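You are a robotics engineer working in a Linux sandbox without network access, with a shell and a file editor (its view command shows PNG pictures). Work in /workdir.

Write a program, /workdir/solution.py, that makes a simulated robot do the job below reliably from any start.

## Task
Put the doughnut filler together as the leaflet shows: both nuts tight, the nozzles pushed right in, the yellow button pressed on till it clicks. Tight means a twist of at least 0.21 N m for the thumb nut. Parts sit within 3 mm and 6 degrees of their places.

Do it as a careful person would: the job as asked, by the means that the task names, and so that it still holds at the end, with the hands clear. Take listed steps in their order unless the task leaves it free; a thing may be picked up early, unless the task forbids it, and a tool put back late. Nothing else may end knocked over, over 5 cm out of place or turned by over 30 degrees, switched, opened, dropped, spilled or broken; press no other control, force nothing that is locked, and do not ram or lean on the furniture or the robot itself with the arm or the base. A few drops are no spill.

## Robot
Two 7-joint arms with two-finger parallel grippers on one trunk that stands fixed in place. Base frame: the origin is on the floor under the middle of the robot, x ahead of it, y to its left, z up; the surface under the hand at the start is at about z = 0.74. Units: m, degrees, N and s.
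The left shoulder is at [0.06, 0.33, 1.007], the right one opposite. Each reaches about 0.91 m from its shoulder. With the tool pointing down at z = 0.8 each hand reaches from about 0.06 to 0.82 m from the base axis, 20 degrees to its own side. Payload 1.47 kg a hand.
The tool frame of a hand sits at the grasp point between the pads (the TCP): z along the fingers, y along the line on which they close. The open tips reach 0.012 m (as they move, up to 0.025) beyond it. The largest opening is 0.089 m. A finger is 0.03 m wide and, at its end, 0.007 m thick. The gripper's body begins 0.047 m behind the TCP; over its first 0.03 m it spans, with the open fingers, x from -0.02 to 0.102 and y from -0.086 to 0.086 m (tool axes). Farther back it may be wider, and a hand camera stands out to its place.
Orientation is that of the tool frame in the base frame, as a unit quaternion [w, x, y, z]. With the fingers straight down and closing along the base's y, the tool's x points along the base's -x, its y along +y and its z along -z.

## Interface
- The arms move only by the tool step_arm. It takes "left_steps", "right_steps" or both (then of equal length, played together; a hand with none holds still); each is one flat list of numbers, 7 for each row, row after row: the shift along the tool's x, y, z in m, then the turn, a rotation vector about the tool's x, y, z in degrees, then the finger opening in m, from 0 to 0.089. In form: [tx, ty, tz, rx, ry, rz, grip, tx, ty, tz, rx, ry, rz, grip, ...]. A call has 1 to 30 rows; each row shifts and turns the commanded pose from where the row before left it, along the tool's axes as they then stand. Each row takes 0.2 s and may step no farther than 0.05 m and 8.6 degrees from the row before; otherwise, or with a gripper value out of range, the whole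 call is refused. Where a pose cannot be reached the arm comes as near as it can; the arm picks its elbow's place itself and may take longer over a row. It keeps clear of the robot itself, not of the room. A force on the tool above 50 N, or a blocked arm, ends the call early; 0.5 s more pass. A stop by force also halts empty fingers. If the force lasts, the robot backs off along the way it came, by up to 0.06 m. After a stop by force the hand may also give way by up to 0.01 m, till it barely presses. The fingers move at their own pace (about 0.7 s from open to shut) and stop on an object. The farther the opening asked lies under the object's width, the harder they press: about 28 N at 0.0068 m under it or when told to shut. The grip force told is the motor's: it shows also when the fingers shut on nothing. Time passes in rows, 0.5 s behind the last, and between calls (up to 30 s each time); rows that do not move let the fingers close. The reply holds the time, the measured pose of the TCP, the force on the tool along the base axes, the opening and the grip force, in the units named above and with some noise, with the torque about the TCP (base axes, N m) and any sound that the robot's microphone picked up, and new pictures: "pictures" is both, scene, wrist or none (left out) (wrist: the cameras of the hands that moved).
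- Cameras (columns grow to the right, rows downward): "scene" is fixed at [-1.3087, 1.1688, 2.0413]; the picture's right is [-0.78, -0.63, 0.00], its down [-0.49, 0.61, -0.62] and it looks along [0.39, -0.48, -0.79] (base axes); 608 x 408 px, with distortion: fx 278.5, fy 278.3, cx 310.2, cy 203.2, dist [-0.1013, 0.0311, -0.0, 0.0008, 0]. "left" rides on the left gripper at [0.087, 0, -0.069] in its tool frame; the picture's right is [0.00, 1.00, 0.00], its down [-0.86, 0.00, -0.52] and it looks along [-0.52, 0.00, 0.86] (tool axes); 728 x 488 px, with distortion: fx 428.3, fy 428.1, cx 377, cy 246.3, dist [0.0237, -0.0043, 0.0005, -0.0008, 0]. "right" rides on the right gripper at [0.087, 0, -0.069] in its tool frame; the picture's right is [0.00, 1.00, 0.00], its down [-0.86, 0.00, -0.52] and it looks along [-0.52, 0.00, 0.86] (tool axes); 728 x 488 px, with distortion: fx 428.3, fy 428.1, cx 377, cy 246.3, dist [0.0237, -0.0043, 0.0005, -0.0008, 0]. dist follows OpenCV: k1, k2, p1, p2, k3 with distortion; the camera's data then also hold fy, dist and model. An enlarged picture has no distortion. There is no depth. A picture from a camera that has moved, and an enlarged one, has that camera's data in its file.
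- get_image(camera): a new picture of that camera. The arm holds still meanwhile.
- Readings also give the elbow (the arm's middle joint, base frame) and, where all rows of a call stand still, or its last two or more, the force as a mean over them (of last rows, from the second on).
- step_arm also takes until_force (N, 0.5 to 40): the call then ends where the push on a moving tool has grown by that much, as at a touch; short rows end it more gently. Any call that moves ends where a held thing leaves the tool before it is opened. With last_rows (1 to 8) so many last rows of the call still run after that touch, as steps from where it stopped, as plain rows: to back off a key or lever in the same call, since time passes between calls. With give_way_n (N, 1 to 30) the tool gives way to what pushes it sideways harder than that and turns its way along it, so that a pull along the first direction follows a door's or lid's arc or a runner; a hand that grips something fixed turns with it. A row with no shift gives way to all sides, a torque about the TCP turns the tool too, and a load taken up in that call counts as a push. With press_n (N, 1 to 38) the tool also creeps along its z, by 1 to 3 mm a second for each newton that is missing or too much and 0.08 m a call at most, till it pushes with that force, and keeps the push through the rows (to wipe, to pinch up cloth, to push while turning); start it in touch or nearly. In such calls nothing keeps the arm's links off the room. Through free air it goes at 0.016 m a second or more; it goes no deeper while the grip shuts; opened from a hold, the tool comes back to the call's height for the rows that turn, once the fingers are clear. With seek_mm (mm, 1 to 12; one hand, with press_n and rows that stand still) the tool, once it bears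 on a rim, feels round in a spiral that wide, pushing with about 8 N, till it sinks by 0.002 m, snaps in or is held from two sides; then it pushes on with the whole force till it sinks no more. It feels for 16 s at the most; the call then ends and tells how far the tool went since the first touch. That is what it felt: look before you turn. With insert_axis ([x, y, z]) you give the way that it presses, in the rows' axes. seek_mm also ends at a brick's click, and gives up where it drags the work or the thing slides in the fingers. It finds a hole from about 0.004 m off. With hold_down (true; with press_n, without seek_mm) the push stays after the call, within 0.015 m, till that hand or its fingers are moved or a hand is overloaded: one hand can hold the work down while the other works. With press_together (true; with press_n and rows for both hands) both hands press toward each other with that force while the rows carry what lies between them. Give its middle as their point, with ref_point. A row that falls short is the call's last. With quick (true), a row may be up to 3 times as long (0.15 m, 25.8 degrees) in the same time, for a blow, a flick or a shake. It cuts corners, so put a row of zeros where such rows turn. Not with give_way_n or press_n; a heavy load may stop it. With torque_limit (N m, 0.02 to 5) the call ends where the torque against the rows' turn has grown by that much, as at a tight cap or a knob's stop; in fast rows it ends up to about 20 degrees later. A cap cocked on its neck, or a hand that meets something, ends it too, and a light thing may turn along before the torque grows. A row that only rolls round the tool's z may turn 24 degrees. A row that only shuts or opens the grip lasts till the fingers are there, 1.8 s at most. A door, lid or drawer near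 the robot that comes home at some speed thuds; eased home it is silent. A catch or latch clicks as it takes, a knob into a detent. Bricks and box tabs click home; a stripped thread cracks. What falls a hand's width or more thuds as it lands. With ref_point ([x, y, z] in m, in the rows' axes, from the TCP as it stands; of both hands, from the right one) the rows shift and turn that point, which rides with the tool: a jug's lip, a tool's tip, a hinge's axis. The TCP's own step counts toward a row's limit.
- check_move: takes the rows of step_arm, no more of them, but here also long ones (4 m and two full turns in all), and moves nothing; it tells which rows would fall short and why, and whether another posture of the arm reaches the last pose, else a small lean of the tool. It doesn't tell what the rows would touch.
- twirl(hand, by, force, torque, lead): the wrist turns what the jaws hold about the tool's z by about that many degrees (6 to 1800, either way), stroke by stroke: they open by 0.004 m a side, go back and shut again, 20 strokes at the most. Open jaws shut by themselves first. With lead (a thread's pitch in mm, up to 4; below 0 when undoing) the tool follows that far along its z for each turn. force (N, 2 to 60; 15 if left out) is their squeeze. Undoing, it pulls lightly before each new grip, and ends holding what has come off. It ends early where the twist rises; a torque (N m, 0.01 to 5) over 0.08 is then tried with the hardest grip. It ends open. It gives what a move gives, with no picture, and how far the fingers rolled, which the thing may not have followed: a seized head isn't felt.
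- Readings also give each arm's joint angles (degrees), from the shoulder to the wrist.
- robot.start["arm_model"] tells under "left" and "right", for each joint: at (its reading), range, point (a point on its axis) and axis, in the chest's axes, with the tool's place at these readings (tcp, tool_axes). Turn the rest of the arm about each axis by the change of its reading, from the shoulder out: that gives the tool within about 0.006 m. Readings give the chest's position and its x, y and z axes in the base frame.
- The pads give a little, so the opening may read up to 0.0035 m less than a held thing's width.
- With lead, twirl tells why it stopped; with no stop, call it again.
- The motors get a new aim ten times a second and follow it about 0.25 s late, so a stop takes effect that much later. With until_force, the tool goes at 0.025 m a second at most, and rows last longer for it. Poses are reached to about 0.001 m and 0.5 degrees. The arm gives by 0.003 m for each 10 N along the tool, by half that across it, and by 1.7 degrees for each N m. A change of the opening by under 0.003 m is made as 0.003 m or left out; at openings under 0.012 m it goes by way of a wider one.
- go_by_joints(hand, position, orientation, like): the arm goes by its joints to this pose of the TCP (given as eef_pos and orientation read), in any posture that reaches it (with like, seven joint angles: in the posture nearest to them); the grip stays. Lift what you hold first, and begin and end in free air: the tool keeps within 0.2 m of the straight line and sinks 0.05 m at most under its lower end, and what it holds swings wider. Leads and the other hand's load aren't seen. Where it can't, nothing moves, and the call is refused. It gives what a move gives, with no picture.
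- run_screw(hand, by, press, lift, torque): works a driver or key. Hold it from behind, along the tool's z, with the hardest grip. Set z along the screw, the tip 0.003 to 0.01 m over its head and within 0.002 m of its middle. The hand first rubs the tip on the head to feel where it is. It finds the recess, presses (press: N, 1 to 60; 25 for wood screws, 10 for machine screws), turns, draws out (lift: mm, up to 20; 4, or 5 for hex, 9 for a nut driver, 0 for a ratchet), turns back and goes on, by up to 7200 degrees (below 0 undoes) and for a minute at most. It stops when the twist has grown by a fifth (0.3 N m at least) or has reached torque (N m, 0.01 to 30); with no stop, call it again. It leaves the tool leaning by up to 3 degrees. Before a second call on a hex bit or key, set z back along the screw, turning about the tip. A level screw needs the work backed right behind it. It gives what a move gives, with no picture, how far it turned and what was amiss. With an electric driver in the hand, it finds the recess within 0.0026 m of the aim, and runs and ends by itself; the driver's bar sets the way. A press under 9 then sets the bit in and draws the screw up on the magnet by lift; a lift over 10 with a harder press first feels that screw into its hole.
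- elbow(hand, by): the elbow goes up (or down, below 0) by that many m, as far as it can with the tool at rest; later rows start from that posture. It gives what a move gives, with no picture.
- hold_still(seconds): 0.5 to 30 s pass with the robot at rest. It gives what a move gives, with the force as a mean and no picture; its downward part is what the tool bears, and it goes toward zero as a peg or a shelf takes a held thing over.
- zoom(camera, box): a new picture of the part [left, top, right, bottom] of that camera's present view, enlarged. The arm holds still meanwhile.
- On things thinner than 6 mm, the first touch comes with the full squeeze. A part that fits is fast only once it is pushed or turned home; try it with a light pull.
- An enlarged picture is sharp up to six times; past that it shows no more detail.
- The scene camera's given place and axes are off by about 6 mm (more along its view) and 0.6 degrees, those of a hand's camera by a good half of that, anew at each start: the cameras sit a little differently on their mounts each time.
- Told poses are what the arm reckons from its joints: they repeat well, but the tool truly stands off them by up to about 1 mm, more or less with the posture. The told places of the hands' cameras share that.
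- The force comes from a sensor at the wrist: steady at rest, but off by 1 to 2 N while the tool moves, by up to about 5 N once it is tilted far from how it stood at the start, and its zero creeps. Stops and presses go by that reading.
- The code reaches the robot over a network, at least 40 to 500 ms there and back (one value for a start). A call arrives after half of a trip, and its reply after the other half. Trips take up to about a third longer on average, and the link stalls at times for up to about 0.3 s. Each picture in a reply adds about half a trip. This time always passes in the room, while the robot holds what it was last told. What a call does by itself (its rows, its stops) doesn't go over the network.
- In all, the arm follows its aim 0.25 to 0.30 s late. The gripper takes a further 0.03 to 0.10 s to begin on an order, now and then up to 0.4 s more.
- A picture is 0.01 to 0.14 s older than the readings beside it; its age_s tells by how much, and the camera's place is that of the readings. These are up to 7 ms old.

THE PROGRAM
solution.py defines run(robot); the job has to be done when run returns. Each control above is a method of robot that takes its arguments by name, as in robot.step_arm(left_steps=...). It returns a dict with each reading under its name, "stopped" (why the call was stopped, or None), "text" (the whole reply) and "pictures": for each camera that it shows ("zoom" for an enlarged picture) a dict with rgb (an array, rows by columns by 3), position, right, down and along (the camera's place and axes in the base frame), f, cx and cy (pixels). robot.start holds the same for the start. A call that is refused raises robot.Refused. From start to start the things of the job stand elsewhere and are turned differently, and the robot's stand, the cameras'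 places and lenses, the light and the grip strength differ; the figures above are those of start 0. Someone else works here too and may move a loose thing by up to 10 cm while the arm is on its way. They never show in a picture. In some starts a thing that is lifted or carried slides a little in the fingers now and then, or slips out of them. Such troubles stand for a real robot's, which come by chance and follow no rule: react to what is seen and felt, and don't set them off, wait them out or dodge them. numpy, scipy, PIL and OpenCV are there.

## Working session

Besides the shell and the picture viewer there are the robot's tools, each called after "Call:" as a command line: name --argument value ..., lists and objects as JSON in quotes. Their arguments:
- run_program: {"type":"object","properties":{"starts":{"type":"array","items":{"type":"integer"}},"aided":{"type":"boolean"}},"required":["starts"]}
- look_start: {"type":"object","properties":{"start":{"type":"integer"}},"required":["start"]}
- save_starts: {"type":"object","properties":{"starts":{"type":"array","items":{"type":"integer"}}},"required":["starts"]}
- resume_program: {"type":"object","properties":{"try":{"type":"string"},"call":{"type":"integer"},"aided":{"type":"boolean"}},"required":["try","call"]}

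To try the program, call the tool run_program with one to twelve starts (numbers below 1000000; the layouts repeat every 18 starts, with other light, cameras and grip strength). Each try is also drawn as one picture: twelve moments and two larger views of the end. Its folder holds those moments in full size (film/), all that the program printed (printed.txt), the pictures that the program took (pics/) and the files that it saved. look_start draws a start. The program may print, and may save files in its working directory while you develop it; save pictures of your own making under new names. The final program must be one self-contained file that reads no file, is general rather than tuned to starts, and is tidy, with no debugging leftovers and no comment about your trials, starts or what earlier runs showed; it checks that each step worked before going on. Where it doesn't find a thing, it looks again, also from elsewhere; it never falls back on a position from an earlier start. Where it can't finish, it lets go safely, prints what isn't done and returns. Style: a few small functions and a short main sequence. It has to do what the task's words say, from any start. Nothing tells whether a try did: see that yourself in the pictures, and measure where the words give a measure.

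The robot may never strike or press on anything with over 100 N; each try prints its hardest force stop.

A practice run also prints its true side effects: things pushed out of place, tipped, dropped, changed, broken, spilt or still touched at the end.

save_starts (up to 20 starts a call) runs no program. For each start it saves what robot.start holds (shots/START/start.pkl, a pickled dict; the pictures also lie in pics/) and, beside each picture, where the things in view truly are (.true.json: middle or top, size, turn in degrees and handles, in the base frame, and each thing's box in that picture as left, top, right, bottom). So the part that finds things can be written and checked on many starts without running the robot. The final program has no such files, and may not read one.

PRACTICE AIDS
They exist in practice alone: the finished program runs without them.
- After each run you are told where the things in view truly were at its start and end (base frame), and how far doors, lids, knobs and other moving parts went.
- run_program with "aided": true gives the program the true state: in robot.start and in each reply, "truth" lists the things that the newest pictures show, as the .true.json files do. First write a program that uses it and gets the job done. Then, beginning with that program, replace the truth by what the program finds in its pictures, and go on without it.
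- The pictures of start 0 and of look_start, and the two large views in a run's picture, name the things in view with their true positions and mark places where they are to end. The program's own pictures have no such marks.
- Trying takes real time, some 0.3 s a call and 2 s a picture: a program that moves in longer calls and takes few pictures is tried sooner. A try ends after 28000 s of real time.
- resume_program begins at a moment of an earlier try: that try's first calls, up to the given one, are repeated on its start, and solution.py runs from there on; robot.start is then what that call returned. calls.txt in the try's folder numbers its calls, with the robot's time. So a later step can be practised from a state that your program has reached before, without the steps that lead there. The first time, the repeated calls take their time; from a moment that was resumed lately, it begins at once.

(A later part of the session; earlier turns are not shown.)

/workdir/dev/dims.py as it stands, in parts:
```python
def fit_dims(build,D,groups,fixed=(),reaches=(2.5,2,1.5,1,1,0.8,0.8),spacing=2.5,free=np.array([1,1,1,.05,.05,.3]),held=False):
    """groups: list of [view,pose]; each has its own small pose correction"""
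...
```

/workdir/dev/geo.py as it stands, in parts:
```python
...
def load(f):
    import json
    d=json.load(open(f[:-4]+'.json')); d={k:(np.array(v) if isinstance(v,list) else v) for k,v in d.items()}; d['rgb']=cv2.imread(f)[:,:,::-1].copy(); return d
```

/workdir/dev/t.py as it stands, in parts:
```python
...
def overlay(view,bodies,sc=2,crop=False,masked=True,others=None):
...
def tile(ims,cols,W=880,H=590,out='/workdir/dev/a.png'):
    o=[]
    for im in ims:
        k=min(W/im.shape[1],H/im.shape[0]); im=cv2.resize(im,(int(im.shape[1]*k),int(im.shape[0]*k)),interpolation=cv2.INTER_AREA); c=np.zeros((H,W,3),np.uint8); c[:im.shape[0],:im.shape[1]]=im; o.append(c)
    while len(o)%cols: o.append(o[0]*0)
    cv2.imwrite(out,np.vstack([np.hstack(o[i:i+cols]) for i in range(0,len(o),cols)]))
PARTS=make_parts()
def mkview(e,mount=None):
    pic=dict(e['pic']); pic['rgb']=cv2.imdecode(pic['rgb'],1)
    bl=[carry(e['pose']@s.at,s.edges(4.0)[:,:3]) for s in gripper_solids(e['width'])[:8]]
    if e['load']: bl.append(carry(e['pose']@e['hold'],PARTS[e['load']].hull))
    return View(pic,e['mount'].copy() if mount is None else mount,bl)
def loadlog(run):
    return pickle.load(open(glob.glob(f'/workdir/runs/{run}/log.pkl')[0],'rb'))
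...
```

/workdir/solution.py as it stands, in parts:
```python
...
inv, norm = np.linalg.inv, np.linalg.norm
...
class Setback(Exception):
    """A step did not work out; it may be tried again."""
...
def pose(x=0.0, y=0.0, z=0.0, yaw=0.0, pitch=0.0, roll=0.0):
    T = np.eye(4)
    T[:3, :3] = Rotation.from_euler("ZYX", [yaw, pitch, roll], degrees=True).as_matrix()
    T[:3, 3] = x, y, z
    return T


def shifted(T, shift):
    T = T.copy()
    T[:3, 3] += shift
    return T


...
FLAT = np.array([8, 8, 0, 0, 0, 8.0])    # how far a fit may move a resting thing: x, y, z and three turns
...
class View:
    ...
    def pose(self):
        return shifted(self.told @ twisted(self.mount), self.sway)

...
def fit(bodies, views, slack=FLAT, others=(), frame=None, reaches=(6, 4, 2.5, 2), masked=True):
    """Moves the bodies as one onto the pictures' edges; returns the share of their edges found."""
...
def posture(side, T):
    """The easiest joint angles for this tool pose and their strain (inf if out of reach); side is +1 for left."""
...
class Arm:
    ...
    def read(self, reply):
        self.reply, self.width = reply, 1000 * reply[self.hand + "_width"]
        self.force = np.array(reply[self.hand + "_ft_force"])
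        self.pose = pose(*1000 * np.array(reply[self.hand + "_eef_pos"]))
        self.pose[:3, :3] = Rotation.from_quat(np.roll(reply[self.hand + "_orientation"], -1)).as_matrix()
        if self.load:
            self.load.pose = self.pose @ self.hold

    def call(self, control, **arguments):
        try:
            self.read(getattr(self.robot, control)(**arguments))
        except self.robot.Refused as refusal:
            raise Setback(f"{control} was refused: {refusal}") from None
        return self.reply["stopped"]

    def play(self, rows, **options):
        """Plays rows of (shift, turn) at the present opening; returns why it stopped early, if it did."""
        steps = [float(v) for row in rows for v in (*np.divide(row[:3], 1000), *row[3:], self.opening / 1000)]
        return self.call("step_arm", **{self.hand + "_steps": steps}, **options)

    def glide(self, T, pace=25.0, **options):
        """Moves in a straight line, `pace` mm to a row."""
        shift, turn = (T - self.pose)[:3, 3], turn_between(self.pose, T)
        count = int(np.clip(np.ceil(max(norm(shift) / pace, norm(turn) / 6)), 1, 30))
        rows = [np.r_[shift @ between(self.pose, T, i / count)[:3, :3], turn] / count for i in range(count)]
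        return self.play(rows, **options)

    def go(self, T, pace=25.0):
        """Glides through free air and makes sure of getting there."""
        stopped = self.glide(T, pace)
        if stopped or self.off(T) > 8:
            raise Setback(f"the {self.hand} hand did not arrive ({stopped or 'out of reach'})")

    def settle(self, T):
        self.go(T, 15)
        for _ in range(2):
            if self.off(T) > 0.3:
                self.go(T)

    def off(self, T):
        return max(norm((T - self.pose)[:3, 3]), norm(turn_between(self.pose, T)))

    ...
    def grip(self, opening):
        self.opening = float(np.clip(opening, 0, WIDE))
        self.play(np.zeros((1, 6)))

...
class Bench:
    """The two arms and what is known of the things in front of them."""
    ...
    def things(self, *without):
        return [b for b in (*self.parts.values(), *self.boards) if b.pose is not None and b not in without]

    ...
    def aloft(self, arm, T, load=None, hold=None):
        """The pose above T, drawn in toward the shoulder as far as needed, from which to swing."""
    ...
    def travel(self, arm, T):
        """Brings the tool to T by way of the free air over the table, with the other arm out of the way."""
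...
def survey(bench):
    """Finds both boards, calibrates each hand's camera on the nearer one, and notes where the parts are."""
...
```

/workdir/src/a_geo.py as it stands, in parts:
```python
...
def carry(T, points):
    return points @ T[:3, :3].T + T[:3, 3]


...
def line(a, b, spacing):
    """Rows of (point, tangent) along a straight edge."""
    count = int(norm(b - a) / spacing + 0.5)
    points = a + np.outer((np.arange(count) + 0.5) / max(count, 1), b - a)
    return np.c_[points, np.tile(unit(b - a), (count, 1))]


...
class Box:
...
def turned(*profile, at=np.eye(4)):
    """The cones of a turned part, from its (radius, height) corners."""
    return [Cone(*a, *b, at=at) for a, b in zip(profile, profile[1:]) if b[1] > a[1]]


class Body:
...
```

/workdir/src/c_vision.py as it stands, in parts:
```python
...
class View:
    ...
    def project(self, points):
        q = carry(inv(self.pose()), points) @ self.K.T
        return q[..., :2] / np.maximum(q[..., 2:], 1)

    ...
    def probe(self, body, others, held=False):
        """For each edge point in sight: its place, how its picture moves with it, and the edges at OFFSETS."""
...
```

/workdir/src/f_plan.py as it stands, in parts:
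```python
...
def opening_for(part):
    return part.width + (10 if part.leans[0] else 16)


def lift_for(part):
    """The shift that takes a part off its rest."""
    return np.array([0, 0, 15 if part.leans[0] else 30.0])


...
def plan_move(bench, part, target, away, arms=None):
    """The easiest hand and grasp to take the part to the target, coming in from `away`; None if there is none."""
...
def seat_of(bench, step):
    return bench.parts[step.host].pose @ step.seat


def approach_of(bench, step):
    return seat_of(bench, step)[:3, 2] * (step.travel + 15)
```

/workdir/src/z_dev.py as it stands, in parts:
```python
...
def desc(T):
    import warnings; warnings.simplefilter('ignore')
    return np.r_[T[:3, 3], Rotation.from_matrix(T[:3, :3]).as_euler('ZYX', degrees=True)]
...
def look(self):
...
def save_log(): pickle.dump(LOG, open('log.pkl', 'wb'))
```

View /workdir/start0/pics/000_left.png

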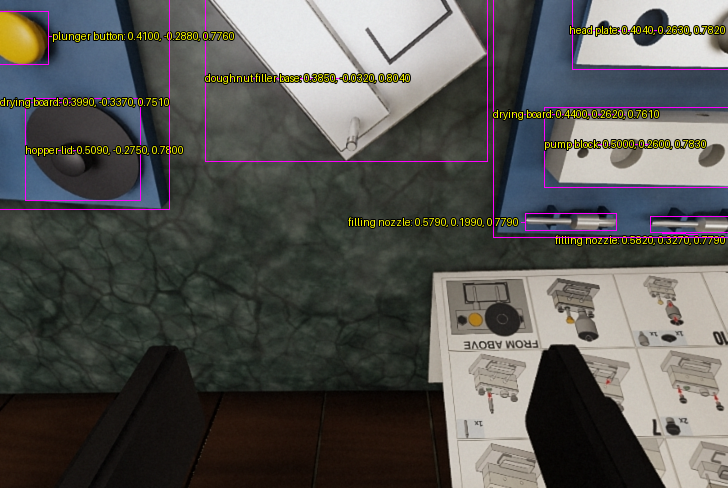

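```bash
cd /workdir && cat > src/g_task.py <<'EOF'


# ---------------------------------------------------------------- handling

IN_HAND = np.array([3, 1, 1, 0.5, 3, 1.0])
CLOSE = np.array([4, 4, 0.8, 0, 0, 3.0])


def pick_up(bench, part, plan):
    arm, grasp = plan.arm, inv(part.pose) @ plan.source @ plan.grasp
    arm.opening = opening_for(part)
    bench.travel(arm, part.pose @ grasp @ pose(z=-HOVER))
    views = [arm.look()]
    before = part.pose  #DEV
    quality = fit([part], views, FLAT * [1, 1, 1, 1, 1, part.ways < 3 or part.leans[0] > 0], bench.things())
    note("pick", part.name, arm.hand, "view", views[0].index, "q %.2f" % quality, "moved", desc(inv(before) @ part.pose))  #DEV
    if quality < 0.3:
        raise Setback(f"the {part.name} is not where it was")
    T = part.pose @ grasp
    arm.go(T @ pose(z=-30))
    stopped = arm.glide(T, 5, until_force=8)
    if stopped or arm.off(T) > 3:
        raise Setback(f"the fingers met something on the way to the {part.name}")
    arm.grip(part.width - 8)
    note("  gripped", arm.width, arm.reply[arm.hand + "_grasp_force"], "force", arm.force, "off", desc(inv(T) @ arm.pose))  #DEV
    if not part.width - 4.5 < arm.width < part.width + 3:
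        raise Setback(f"the {part.name} is not between the fingers")
    arm.load, arm.hold = part, inv(arm.pose) @ part.pose
    arm.go(shifted(arm.pose, lift_for(part)), 8)
    note("  lifted", arm.width, "force", arm.force)  #DEV


def check_hold(arm, view):
    before = arm.hold  #DEV
    quality = fit([arm.load], [view], IN_HAND, frame=arm.pose, held=True)
    arm.hold = inv(arm.pose) @ arm.load.pose
    note("  hold view", view.index, "q %.2f" % quality, "slid", desc(arm.hold @ inv(before)))  #DEV


def line_up(bench, arm, step, way):
    """Looks at the seat and the held part; returns the tool pose that puts the one on the other."""
    over = seat_of(bench, step) @ way @ pose(z=step.travel + 25) @ inv(arm.hold)
    asides = [bench.aloft(arm, over @ pose(y=y), arm.load, arm.hold) for y in (-90, 90)]
    aside = min((T for T in asides if T is not None), key=lambda T: posture(arm.side, T)[1], default=over)
    bench.travel(arm, aside)
    views = [arm.look()]
    arm.go(shifted(over, [0, 0, aside[2, 3] - over[2, 3]]))
    arm.go(over)
    views.append(arm.look())
    before = seat_of(bench, step)  #DEV
    quality = fit(bench.machine, views, CLOSE)
    note("  machine views", [v.index for v in views], "q %.2f" % quality, "moved", desc(inv(before) @ seat_of(bench, step)))  #DEV
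    if step.host != "base":
        quality = fit([bench.parts[step.host]], views, np.array([1, 1, 0, 0, 0, 0.5]), bench.machine)
        note("  host q %.2f" % quality, "moved", desc(inv(before) @ seat_of(bench, step)))  #DEV
    check_hold(arm, views[-1])
    return seat_of(bench, step) @ way @ inv(arm.hold)


def insert(arm, step, home, axis):
    def short():
        return (arm.pose - home)[:3, 3] @ axis

    arm.settle(shifted(home, axis * (step.travel + 4)))
    stopped = arm.glide(shifted(home, -2 * axis), 2, until_force=6)
    note("  lowered", stopped, "short %.1f" % short(), "force", arm.force, "off", desc(inv(home) @ arm.pose))  #DEV
    if short() > 2.5:
        along = (-axis @ arm.pose[:3, :3]).tolist()
        arm.play(np.zeros((2, 6)), press_n=12, seek_mm=4, insert_axis=along)
        note("  sought", arm.reply["text"], "short %.1f" % short(), "off", desc(inv(home) @ arm.pose))  #DEV
    return short()


def release(bench, arm):
    part, arm.load = arm.load, None
    arm.grip(opening_for(part))
    arm.go(arm.pose @ pose(z=-HOVER), 12)


def install(bench, step):
    part = bench.parts[step.part]
    plan = plan_move(bench, part, seat_of(bench, step), approach_of(bench, step))
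    if plan is None:
        raise Setback(f"no hand can bring the {part.name} to its place")
    arm, way = plan.arm, inv(seat_of(bench, step)) @ plan.target
    pick_up(bench, part, plan)
    home = line_up(bench, arm, step, way)
    short = insert(arm, step, home, seat_of(bench, step)[:3, 2])
    if short > 3:
        raise Setback(f"the {part.name} did not go in")
    release(bench, arm)
    part.pose = seat_of(bench, step) @ way @ pose(z=-way[2, 3])
    bench.machine.append(part)
    view = arm.look()
    before = part.pose  #DEV
    quality = fit([part], [view], FLAT, bench.machine)
    note("  placed view", view.index, "q %.2f" % quality, "moved", desc(inv(before) @ part.pose))  #DEV
EOF
cat >> src/z_dev.py <<'EOF'
def note(*a): print('[%d %.0fs]' % (CALLS[0], NOW[0]), *a, flush=True)
CALLS, NOW, CKPT = [0], [0.0], {}
class Counted:
    def __init__(s, robot): s._r = robot; s.start = robot.start; s.Refused = robot.Refused
    def __getattr__(s, n):
        f = getattr(s._r, n)
        def g(**k):
            CALLS[0] += 1
            r = f(**k); NOW[0] = r.get('time_s', NOW[0])
            if 'left_eef_pos' in r: s.last = CALLS[0]
            return r
        return g
def checkpoint(bench, name):
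    bench.arms[0].call('hold_still', seconds=0.5)
    CKPT[name] = dict(call=CALLS[0], poses={n: p.pose for n, p in bench.parts.items()}, boards=[b.pose for b in bench.boards],
                      machine=[p.name for p in bench.machine], arms=[(a.mount.copy(), a.opening, a.load and a.load.name, a.hold) for a in bench.arms])
    pickle.dump(CKPT, open('ckpt.pkl', 'wb')); note('== checkpoint', name)
def restore(bench, c):
    CALLS[0] = c['call']
    for n, T in c['poses'].items(): bench.parts[n].pose = T
    for b, T in zip(bench.boards, c['boards']): b.pose = T
    bench.machine = [bench.parts[n] for n in c['machine']]
    for a, (m, o, l, h) in zip(bench.arms, c['arms']): a.mount[:] = m; a.opening = o; a.load = l and bench.parts[l]; a.hold = h
RESUME = None
EOF
cat > dev/r2.py <<'EOF'
def run(robot):
    bench=Bench(Counted(robot))
    try:
        if RESUME: restore(bench,RESUME)
        else:
            survey(bench)
            for a in bench.arms: note(a.hand,a.mount)
            note('base',desc(bench.parts['base'].pose))
        for step in STEPS[:UPTO]:
            if bench.parts[step.part] in bench.machine: continue
            checkpoint(bench,step.part)
            install(bench,step)
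        checkpoint(bench,'end')
    except Setback as e: traceback.print_exc(); note('SETBACK',e)
    finally: save_log()
EOF
cat > dev/mk.py <<'EOF'
# usage: mk.py driver [UPTO] [run ckptname]
import sys,glob,pickle,base64,subprocess
src=''.join(open(f).read() for f in sorted(glob.glob('/workdir/src/[a-y]_*.py')))
if sys.argv[1]=='final':
    src=''.join(l for l in src.splitlines(True) if not l.rstrip().endswith('#DEV'))
else:
    src+=open('/workdir/src/z_dev.py').read()+open(f'/workdir/dev/{sys.argv[1]}.py').read()
    src+=f"\nUPTO={sys.argv[2] if len(sys.argv)>2 else 99}\n"
    if len(sys.argv)>3:
        c=pickle.load(open(glob.glob(f'/workdir/runs/{sys.argv[3]}*/ckpt.pkl')[0],'rb'))[sys.argv[4]]
        src+=f"import base64\nRESUME=pickle.loads(base64.b64decode({base64.b64encode(pickle.dumps(c))!r}))\n"
        print('resume at call',c['call'])
open('/workdir/solution.py','w').write(src)
subprocess.run(['python3','-c','import solution'],cwd='/workdir')
EOF
python3 dev/mk.py r2 6
```

```text
(no output)
```

Call:
run_program --starts '[13]'

```text
start 13: the program ran to its end; ended at 161 s after 77 calls; force stops 0; side effects: none; picture: runs/011_start13/film.png
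truly, at the start (base frame, m): doughnut filler base middle [0.451, -0.006, 0.804], turned -89.0 degrees; drip pan middle [0.289, -0.245, 0.772], turned -91.0 degrees; pump block middle [0.56, 0.329, 0.783], turned -91.0 degrees; green sleeve middle [0.364, -0.376, 0.778], turned -91.0 degrees; gasket middle [0.372, 0.332, 0.771], turned -91.0 degrees; head plate middle [0.464, 0.331, 0.782], turned -91.0 degrees; custard hopper middle [0.519, -0.37, 0.817], turned -91.0 degrees; hopper lid middle [0.522, -0.23, 0.78], turned -91.0 degrees; plunger middle [0.425, -0.328, 0.792], turned -91.0 degrees; filling nozzle middle [0.641, 0.398, 0.779], turned -1.0 degrees; filling nozzle middle [0.639, 0.27, 0.779], turned -1.0 degrees; thumb nut middle [0.367, -0.206, 0.77], turned -91.0 degrees; thumb nut middle [0.366, -0.281, 0.77], turned -91.0 degrees; plunger button middle [0.425, -0.248, 0.776], turned -91.0 degrees; drying board middle [0.415, -0.298, 0.751], turned -91.0 degrees; drying board middle [0.5, 0.33, 0.761], turned -91.0 degrees
truly, at the end (base frame, m): doughnut filler base middle [0.451, -0.006, 0.804], turned -89.0 degrees; drip pan middle [0.411, -0.006, 0.778], turned 90.0 degrees; pump block middle [0.593, 0.343, 0.783], turned -91.0 degrees; gasket middle [0.372, 0.332, 0.771], turned -91.0 degrees; head plate middle [0.464, 0.331, 0.782], turned -91.0 degrees; custard hopper middle [0.519, -0.37, 0.817], turned -91.0 degrees; hopper lid middle [0.522, -0.23, 0.78], turned -91.0 degrees; plunger middle [0.425, -0.328, 0.792], turned -91.0 degrees; filling nozzle middle [0.641, 0.398, 0.779], turned -1.0 degrees; filling nozzle middle [0.639, 0.27, 0.779], turned -1.0 degrees; plunger button middle [0.425, -0.248, 0.776], turned -91.0 degrees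; drying board middle [0.5, 0.33, 0.761], turned -91.0 degrees; leaflet middle [0.795, 0.349, 0.873], turned -90.0 degrees; checked napkin middle [0.392, 0.583, 0.758], its own corners [[0.468, 0.646, 0.741], [0.397, 0.59, 0.741], [0.441, 0.477, 0.741], [0.281, 0.631, 0.741]], 29% lying open; drying board middle [0.415, -0.298, 0.751], turned -91.0 degrees
[45 77s] left [ -4.77   2.51 -10.24   0.2   -0.03   0.35]
[45 77s] right [-2.01  3.92 -2.09 -0.02 -0.1   0.22]
[45 77s] base [449.18  -6.32 740.   -88.94   0.    -0.  ]
[46 99s] == checkpoint pan
[50 106s] pick pan left view 14 q 0.65 moved [-0.97  0.47 -0.   -0.02  0.    0.  ]
[53 111s]   gripped 56.0 25.2 force [ 0.1 -0.3  0.2] off [-0.84  0.15  1.41 -0.12  0.24 -0.08]
[54 112s]   lifted 56.0 force [-0.1 -0.1 -1.1]
[62 126s]   machine views [15, 16] q 0.47 moved [ 0.23  2.47  0.24 -0.04 -0.    0.  ]
[62 126s]   hold view 16 q 0.59 slid [-0.87  0.6   0.17 -0.06  0.21  0.07]
[66 131s]   lowered stopped in row 6 (left hand): the force on the tool changed by as much as was asked; the commanded pose now lies on the row's line, as far along as the tool got short 2.8 force [-0.3  0.1  0.7] off [ 0.23 -0.1  -2.79 -0.14  0.21 -0.26]
[67 148s]   sought time_s: 148.0
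left_eef_pos: [0.4106, -0.0073, 0.7927]
left_orientation: [-0.004, 0.705, 0.709, -0.001]
left_ft_force: [-0.6, -1.2, 6.5]
left_mean force: [-0.34, -0.17, 7.35]
left_moment: [0.33, 0.01, 0.14]
left_width: 0.056
left_grasp_force: 24.7
left_joint angles: [47.1, 18.9, -3.3, 124.1, 2.0, 37.4, 132.7]
left_elbow: [0.1611, 0.2259, 1.2672]
right_eef_pos: [0.2899, -0.4999, 1.11]
right_orientation: [-0.002, 0.708, 0.706, 0.001]
right_ft_force: [-0.4, -0.2, 0.0]
right_mean force: [-0.24, -0.18, 0.09]
right_moment: [0.04, -0.07, -0.01]
right_width: 0.0888
right_grasp_force: 0.1
right_joint angles: [-32.5, -36.2, -2.6, 125.3, -1.4, 91.1, -124.6]
right_elbow: [-0.051, -0.2621, 1.2738]
left joints allow a turn about the tool's z of: [350.0, -80.0]
the left tool went since the first touch: [-0.0006, 0.0002, -0.0017]
chest position: [0.0, 0.0001, 1.0071]
chest axes: [[1.0, 0.0, 0.0001], [0.0, 1.0, 0.0], [-0.0001, 0.0, 1.0]] short 1.1 off [-0.06 -0.61 -1.09  0.75  0.21  0.56]
[71 152s]   placed view 17 q 0.65 moved [-0.57  0.33 -0.   -0.82 -0.    0.  ]
[72 154s] == checkpoint block
[77 160s] pick block left view 18 q 0.03 moved [-3.37  0.95  0.    0.15 -0.    0.  ]
Traceback (most recent call last):
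  File "solution.py", line 998, in run
    install(bench,step)
    ~~~~~~~^^^^^^^^^^^^
  File "solution.py", line 920, in install
    pick_up(bench, part, plan)
    ~~~~~~~^^^^^^^^^^^^^^^^^^^
  File "solution.py", line 852, in pick_up
    raise Setback(f"the {part.name} is not where it was")
<run_path>.Setback: the block is not where it was
[77 160s] SETBACK the block is not where it was
```

```bash
cd /workdir && cat runs/011_start13/calls.txt | tail -36 | cut -c1-150; cat >> dev/t.py <<'EOF'
def scene_of(e):
    B=[]
    for n,T in e['poses'].items():
        if T is not None: PARTS[n].pose=T; B.append(PARTS[n])
    return B
def show(run,idx,cols=3,W=660,H=443,names=None,sc=2,crop=False,nxt=1):
    L=loadlog(run); ims=[]
    for i in idx:
        e=L[i]; v=mkview(e); later=L[min(i+nxt,len(L)-1)]
        B=scene_of(later)
        if e['load']: PARTS[e['load']].pose=e['pose']@(later['hold'] if later['load']==e['load'] else e['hold'])
        im=overlay(v,[b for b in B if names is None or b.name in names],sc,crop,others=B).copy()
        cv2.putText(im,str(i),(10,50),0,1.6,(0,255,255),3); ims.append(im)
    tile(ims,cols,W,H)
EOF
python3 -c "
exec(open('dev/t.py').read())
show('011_start13',[14,15,16,17,18],2,900,603,nxt=0)"
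```

```text
42 73.3 s get_image
43 75.9 s go_by_joints
44 77.0 s hold_still
45 77.1 s get_image
46 99.1 s hold_still
47 102.2 s go_by_joints
48 104.8 s step_arm
49 105.9 s hold_still
50 106.0 s get_image
51 107.0 s step_arm
52 109.0 s step_arm
53 110.8 s step_arm
54 112.3 s step_arm
55 115.1 s step_arm
56 120.0 s go_by_joints
57 121.1 s hold_still
58 121.2 s get_image
59 122.7 s step_arm
60 124.8 s step_arm
61 125.8 s hold_still
62 126.0 s get_image
63 127.3 s step_arm
64 128.1 s step_arm
65 129.0 s step_arm
66 130.8 s step_arm
67 148.0 s step_arm
68 149.5 s step_arm
69 151.1 s step_arm
70 152.2 s hold_still
71 152.3 s get_image
72 153.6 s hold_still
73 155.5 s step_arm
74 157.5 s go_by_joints
75 159.3 s step_arm
76 160.4 s hold_still
77 160.5 s get_image
```

View /workdir/dev/a.png

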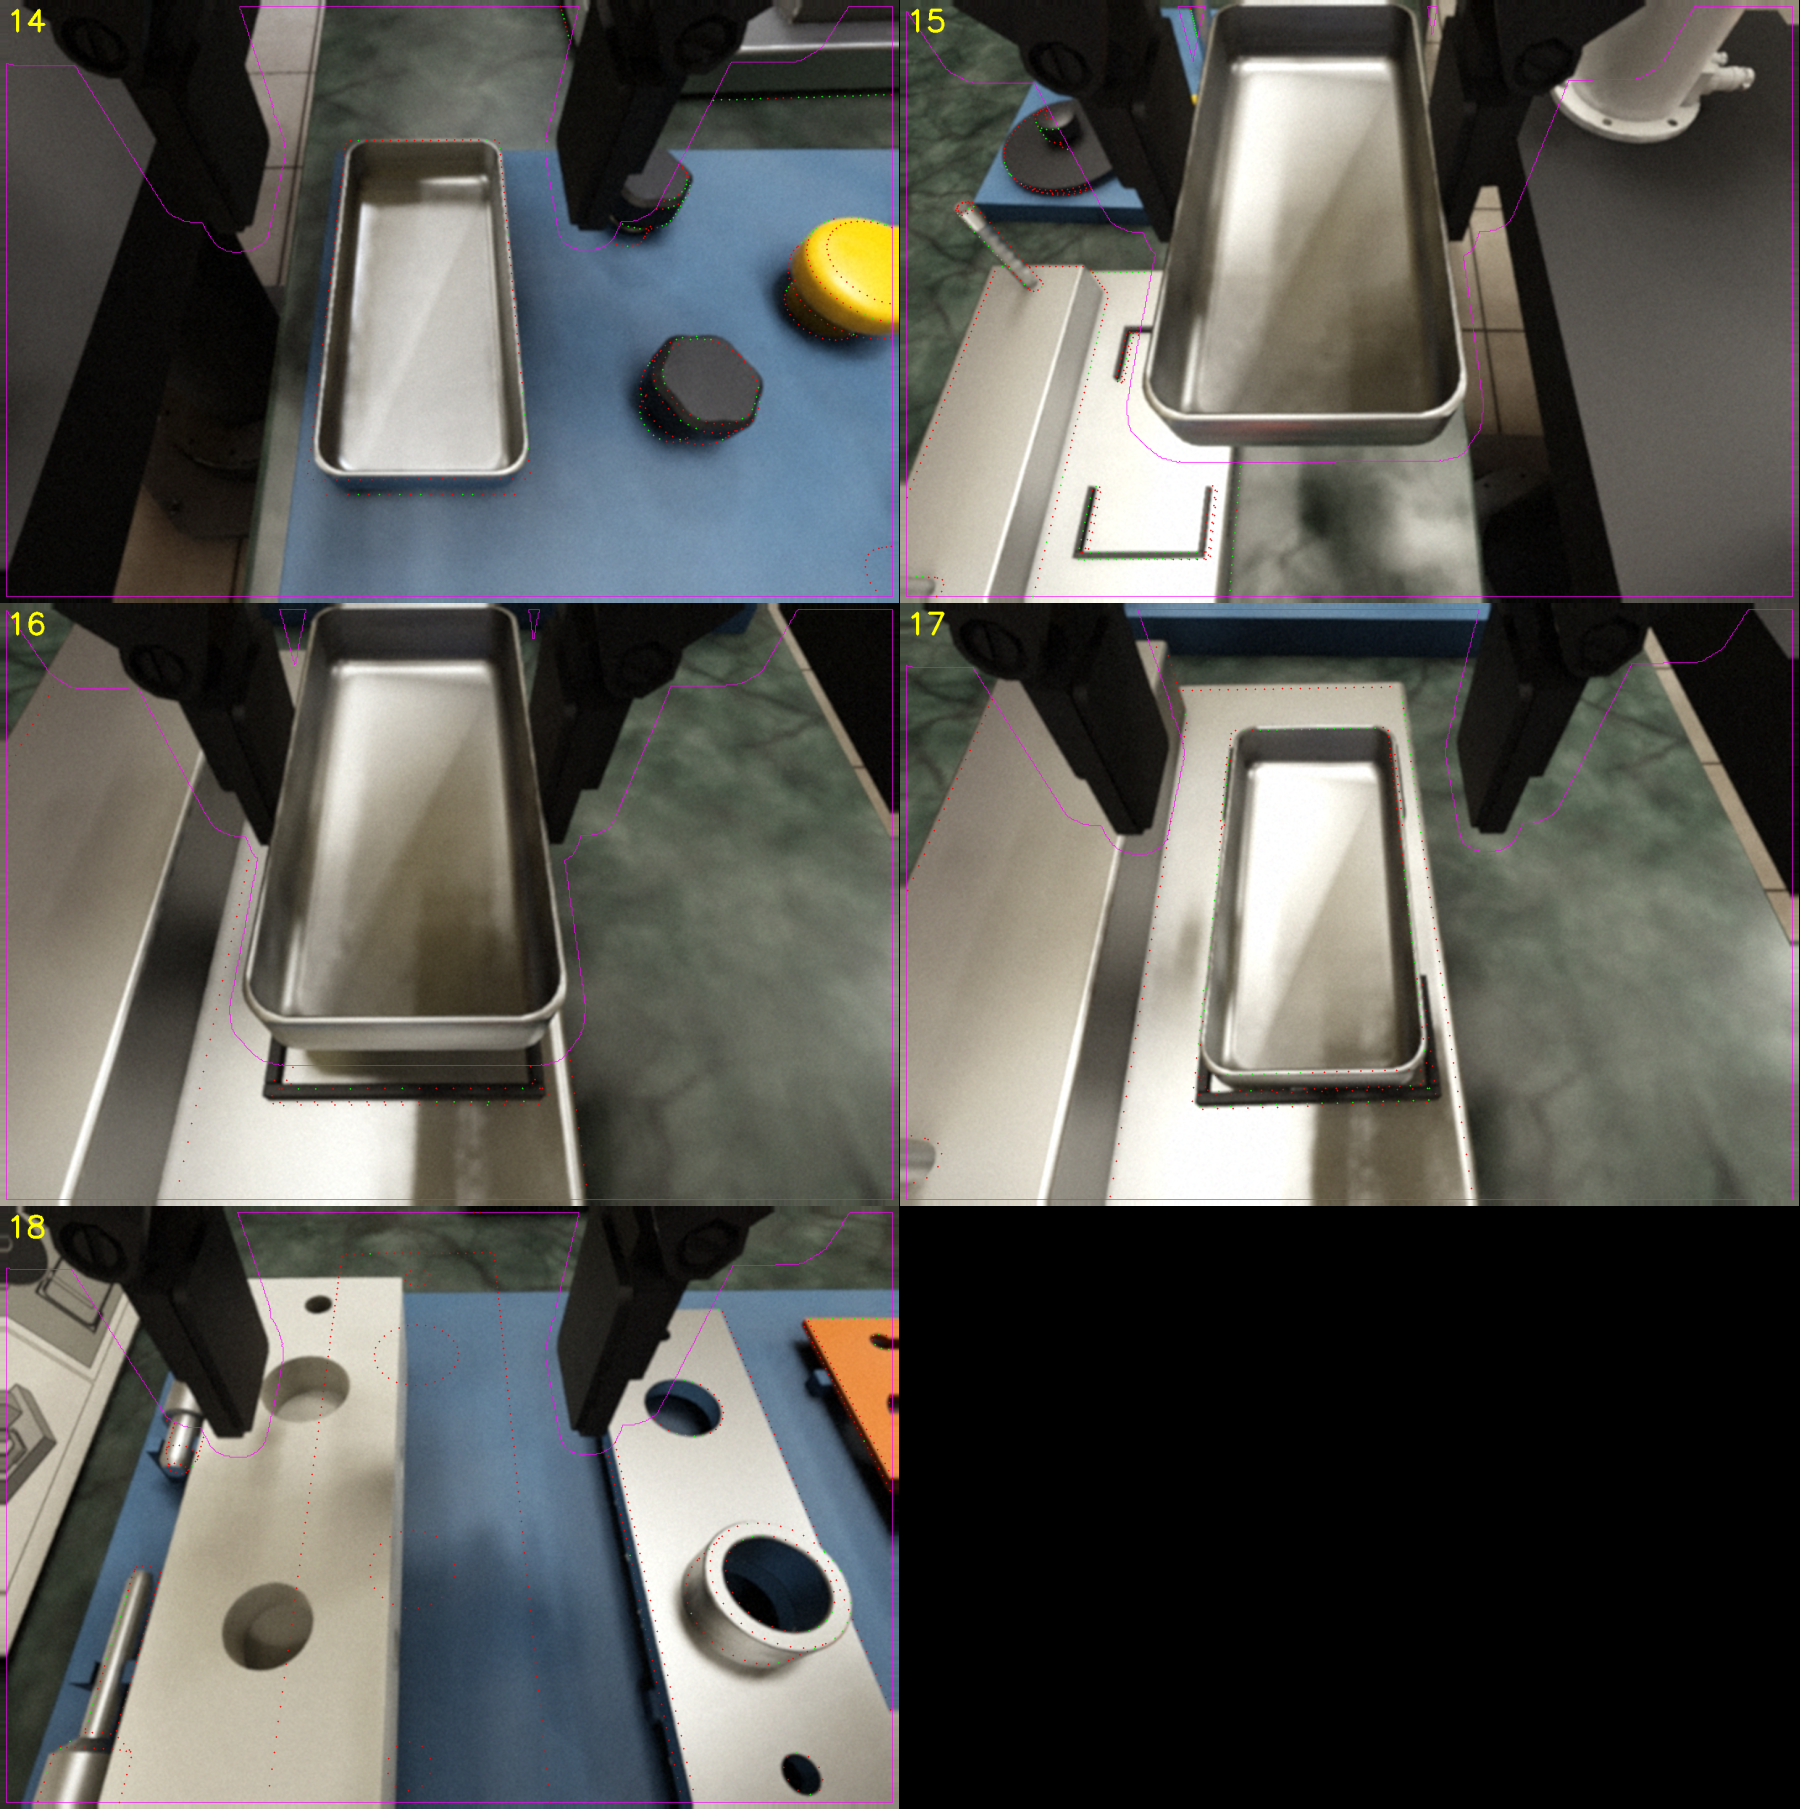

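```bash
cd /workdir && cat dev/dims.py dev/m2.py; python3 -c "
exec(open('dev/t.py').read())
L=loadlog('011_start13')
B=L[17]['poses']['base']; print(desc(B))
ims=[]
for i in (15,16,17):
    v=mkview(L[i])
    for z in (29,):
        x,y=np.meshgrid(np.arange(-80,80,0.2),np.arange(-5,-90,-0.2))
        P=carry(B,np.c_[x.ravel(),y.ravel(),np.full(x.size,z)])
        uv=v.project(P).reshape(*x.shape,2).astype(np.float32)
        im=cv2.remap(v.rgb[:,:,::-1].copy(),uv,None,cv2.INTER_CUBIC)
        for yy in range(-10,-90,-5):
            r=int((-5-yy)/0.2); cv2.line(im,(0,r),(799,r),(0,0,255) if yy%10==0 else (255,128,0),1); cv2.putText(im,str(yy),(2,r-2),0,0.4,(0,0,255))
        for xx in range(-70,80,10):
            c=int((xx+80)/0.2); cv2.line(im,(c,0),(c,500),(0,255,0),1); cv2.putText(im,str(xx),(c+2,12),0,0.4,(0,128,0))
        ims.append(im)
tile(ims,1,1400,744)
"
```

```text
def fit_dims(build,D,groups,fixed=(),reaches=(2.5,2,1.5,1,1,0.8,0.8),spacing=2.5,free=np.array([1,1,1,.05,.05,.3]),held=False):
    """groups: list of [view,pose]; each has its own small pose correction"""
    D=dict(D); names=[k for k in D if k not in fixed]; n=len(names); tot=np.zeros(n+6*len(groups))
    for reach in reaches:
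        body=Body(build(D),spacing=spacing); alts=[Body(build({**D,k:D[k]+1e-4}),spacing=spacing) for k in names]; Js=[];Es=[]
        for j,g in enumerate(groups):
            v=g[0]; body.pose=g[1]; P,m,E=v.probe(body,g[2] if len(g)>2 else (),held)
            if not len(P): continue
            eye=carry(inv(g[1]),v.pose()[:3,3]); A=carry(g[1],body.edges(spacing,eye)[:,:3])
            from scipy.spatial import cKDTree
            idx=cKDTree(A).query(P)[1]; J=np.zeros((len(P),len(tot)))
            for i,b in enumerate(alts):
                B=carry(g[1],b.edges(spacing,eye)[:,:3])
                if len(B)==len(A): J[:,i]=((B-A)[idx]*m).sum(1)/1e-4
            J[:,n+6*j:n+6*j+6]=jacobian(pose(*body.centre()),P,m); Js.append(J); Es.append(E)
        J=np.vstack(Js); slack=np.r_[np.full(n,3.),np.tile(free,len(groups))]
        step,w=refine(J,np.vstack(Es),np.zeros(len(tot)),tot,slack,(reach,)*4); tot+=step
        for i,k in enumerate(names): D[k]+=step[i]
        for j,g in enumerate(groups): body.pose=g[1]; move(body,pose(*body.centre()),step[n+6*j:n+6*j+6]); g[1]=body.pose
    print({k:round(float(v),2) for k,v in D.items()},round(w.mean(),3)); return D,body
import sys; sys.path.insert(0,'dev')
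from ba import *
L=pickle.load(open('runs/009_start13/log.pkl','rb'))
CORR={'right':np.r_[np.array([-2.74,3.09-0.5,-1.7])/1000,np.radians([-0.121,0.004,0.184])],'left':np.r_[np.array([-5,1,-8.8])/1000,np.radians([0.058,-0.021,0.26])]}
def prof(k,c,W,z0,z1,res):
    cam=Cam(L[k]['pic'],CORR[L[k]['hand']]); c=np.array(c)/1000
    d=c-cam.p[:2]; d/=np.linalg.norm(d); ex=np.array([d[1],-d[0],0])
    X,Z=np.meshgrid(np.arange(-W,W,res),np.arange(z1,z0,-res))
    P=np.r_[c,0]+X[...,None]*ex/1000+Z[...,None]*np.array([0,0,1])/1000; uv=cam.proj(P).astype(np.float32)
    im=cv2.remap(cam.rgb,uv[...,0],uv[...,1],cv2.INTER_CUBIC)[:,:,::-1].copy()
    im=(255*(im/255.)**0.7).astype(np.uint8)
    st=2 if W<30 else 5
    for z in range(int(z0),int(z1)):
        if (z-762)%st==0:
            for x in range(-int(W),int(W)):
                if x%st==0: cv2.circle(im,(int((x+W)/res),int((z1-z)/res)),1 if (x%10 or (z-762)%10) else 2,(255,255,255) if (x%10 or (z-762)%10) else (0,255,255),-1)
        if (z-762)%10==0: cv2.putText(im,str(z-762),(0,int((z1-z)/res)),0,0.5,(0,255,255),1)
    return im
def row(ims):
    H=max(i.shape[0] for i in ims); return np.hstack([np.pad(i,((0,H-i.shape[0]),(0,4),(0,0))) for i in ims])
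if __name__=='__main__':
    a=row([prof(13,[289,-375.5],14,757,795,0.065),prof(14,[364,-376],16,757,797,0.065),prof(15,[366,-281],18,757,795,0.065)])
    b=row([prof(20,[425,-248],22,757,795,0.075),prof(19,[425,-328],12,800,847,0.075),prof(21,[522,-230],52,752,805,0.16)])
    W=max(a.shape[1],b.shape[1]); cv2.imwrite('dev/a.png',np.vstack([np.pad(i,((0,4),(0,W-i.shape[1]),(0,0))) for i in (a,b)]))
    cv2.imwrite('dev/b.png',row([prof(18,[519,-370],55,752,897,0.16)]))
[451.65  -6.53 740.24 -88.98  -0.    -0.  ]
```

View /workdir/dev/a.png

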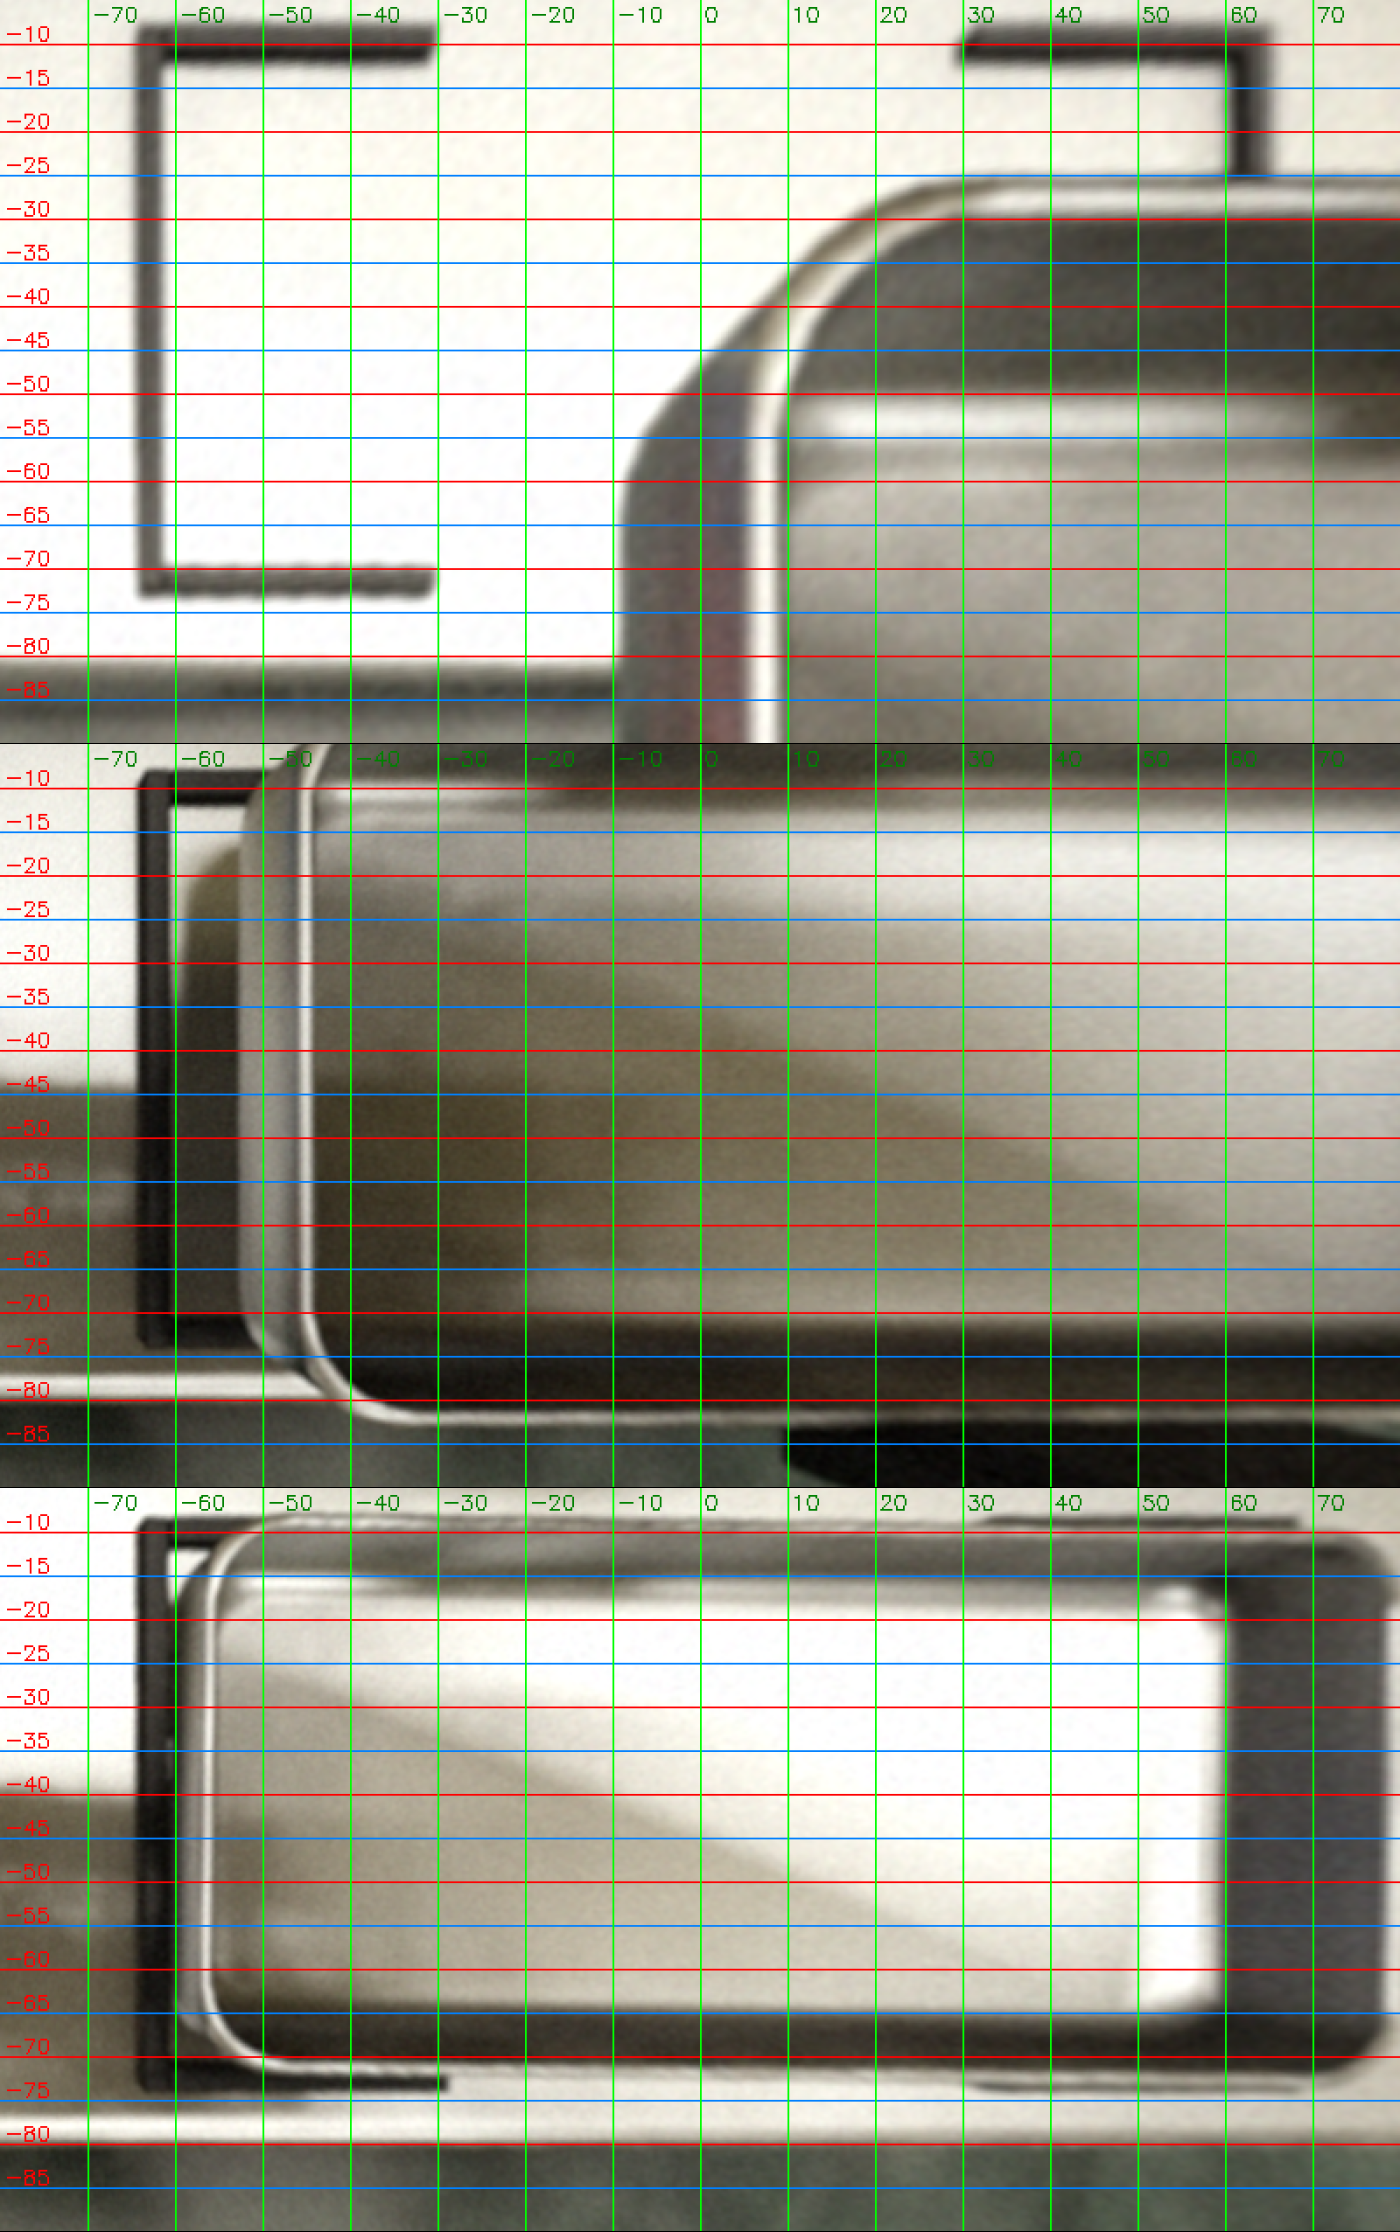

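```bash
cd /workdir && cat > dev/t5.py <<'EOF'
exec(open('/workdir/dev/t.py').read()); exec(open('/workdir/dev/dims.py').read())
L=loadlog('011_start13'); M={'left':L[14]['mount'],'right':None}
c=pickle.load(open('runs/011_start13/ckpt.pkl','rb'))['pan']; M={'left':c['arms'][0][0],'right':c['arms'][1][0]}
B=pose(451,-6.2,740,-89)
def build(D):
    s=[Box(D['L'],D['W'],D['z0'],D['top'],rounding=D['r']),Box(D['pl'],D['pw'],20,D['ptop'],pose(0,D['py']),D['pr'])]
    for side in (-1,1):
        s+=turned((4,57),(4,126),(3,127),at=pose(side*78,40))
        s.append(Box(3,D['fw'],24,D['ft'],pose(side*D['fx'],D['fy'])))
        s+=[Box(31.5,3,24,D['ft'],pose(side*45.75,D['fy']+y*(D['fw']/2-1.5))) for y in (-1,1)]
    return s
D=dict(L=220,W=160,z0=3,top=28,r=3,pl=184,pw=56,ptop=57,py=40,pr=1.5,fw=65,ft=32,fx=63,fy=-40)
V=[mkview(e,M[e['hand']]) for e in L[:17]]
G=[[v,B.copy()] for v in V]
body=Body(build(D),B,2.5)
G=[g for g in G if len(g[0].probe(body,())[0])>150]; print(len(G))
D,body=fit_dims(build,D,G,free=np.array([.4,.4,.4,.02,.02,.1]))
ims=[]
for g in G[-6:]:
    body.pose=g[1]; print(desc(g[1])); ims.append(overlay(g[0],[body],4,True))
tile(ims,2,950,620)
EOF
python3 dev/t5.py
```

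```text
10
{'L': 219.22, 'W': 157.05, 'z0': 3.31, 'top': 23.95, 'r': -0.83, 'pl': 186.21, 'pw': 54.56, 'ptop': 56.67, 'py': 41.06, 'pr': 2.04, 'fw': 64.48, 'ft': 26.51, 'fx': 62.39, 'fy': -40.41} 0.663
[450.47  -4.53 740.84 -89.08   0.    -0.  ]
[450.52  -5.24 739.58 -89.05   0.01   0.  ]
[448.81  -5.7  740.66 -89.13   0.    -0.01]
[449.69  -6.27 740.53 -88.97  -0.    -0.  ]
[448.65  -7.49 741.69 -88.9    0.    -0.  ]
[451.91  -6.15 740.3  -89.02  -0.     0.  ]
```

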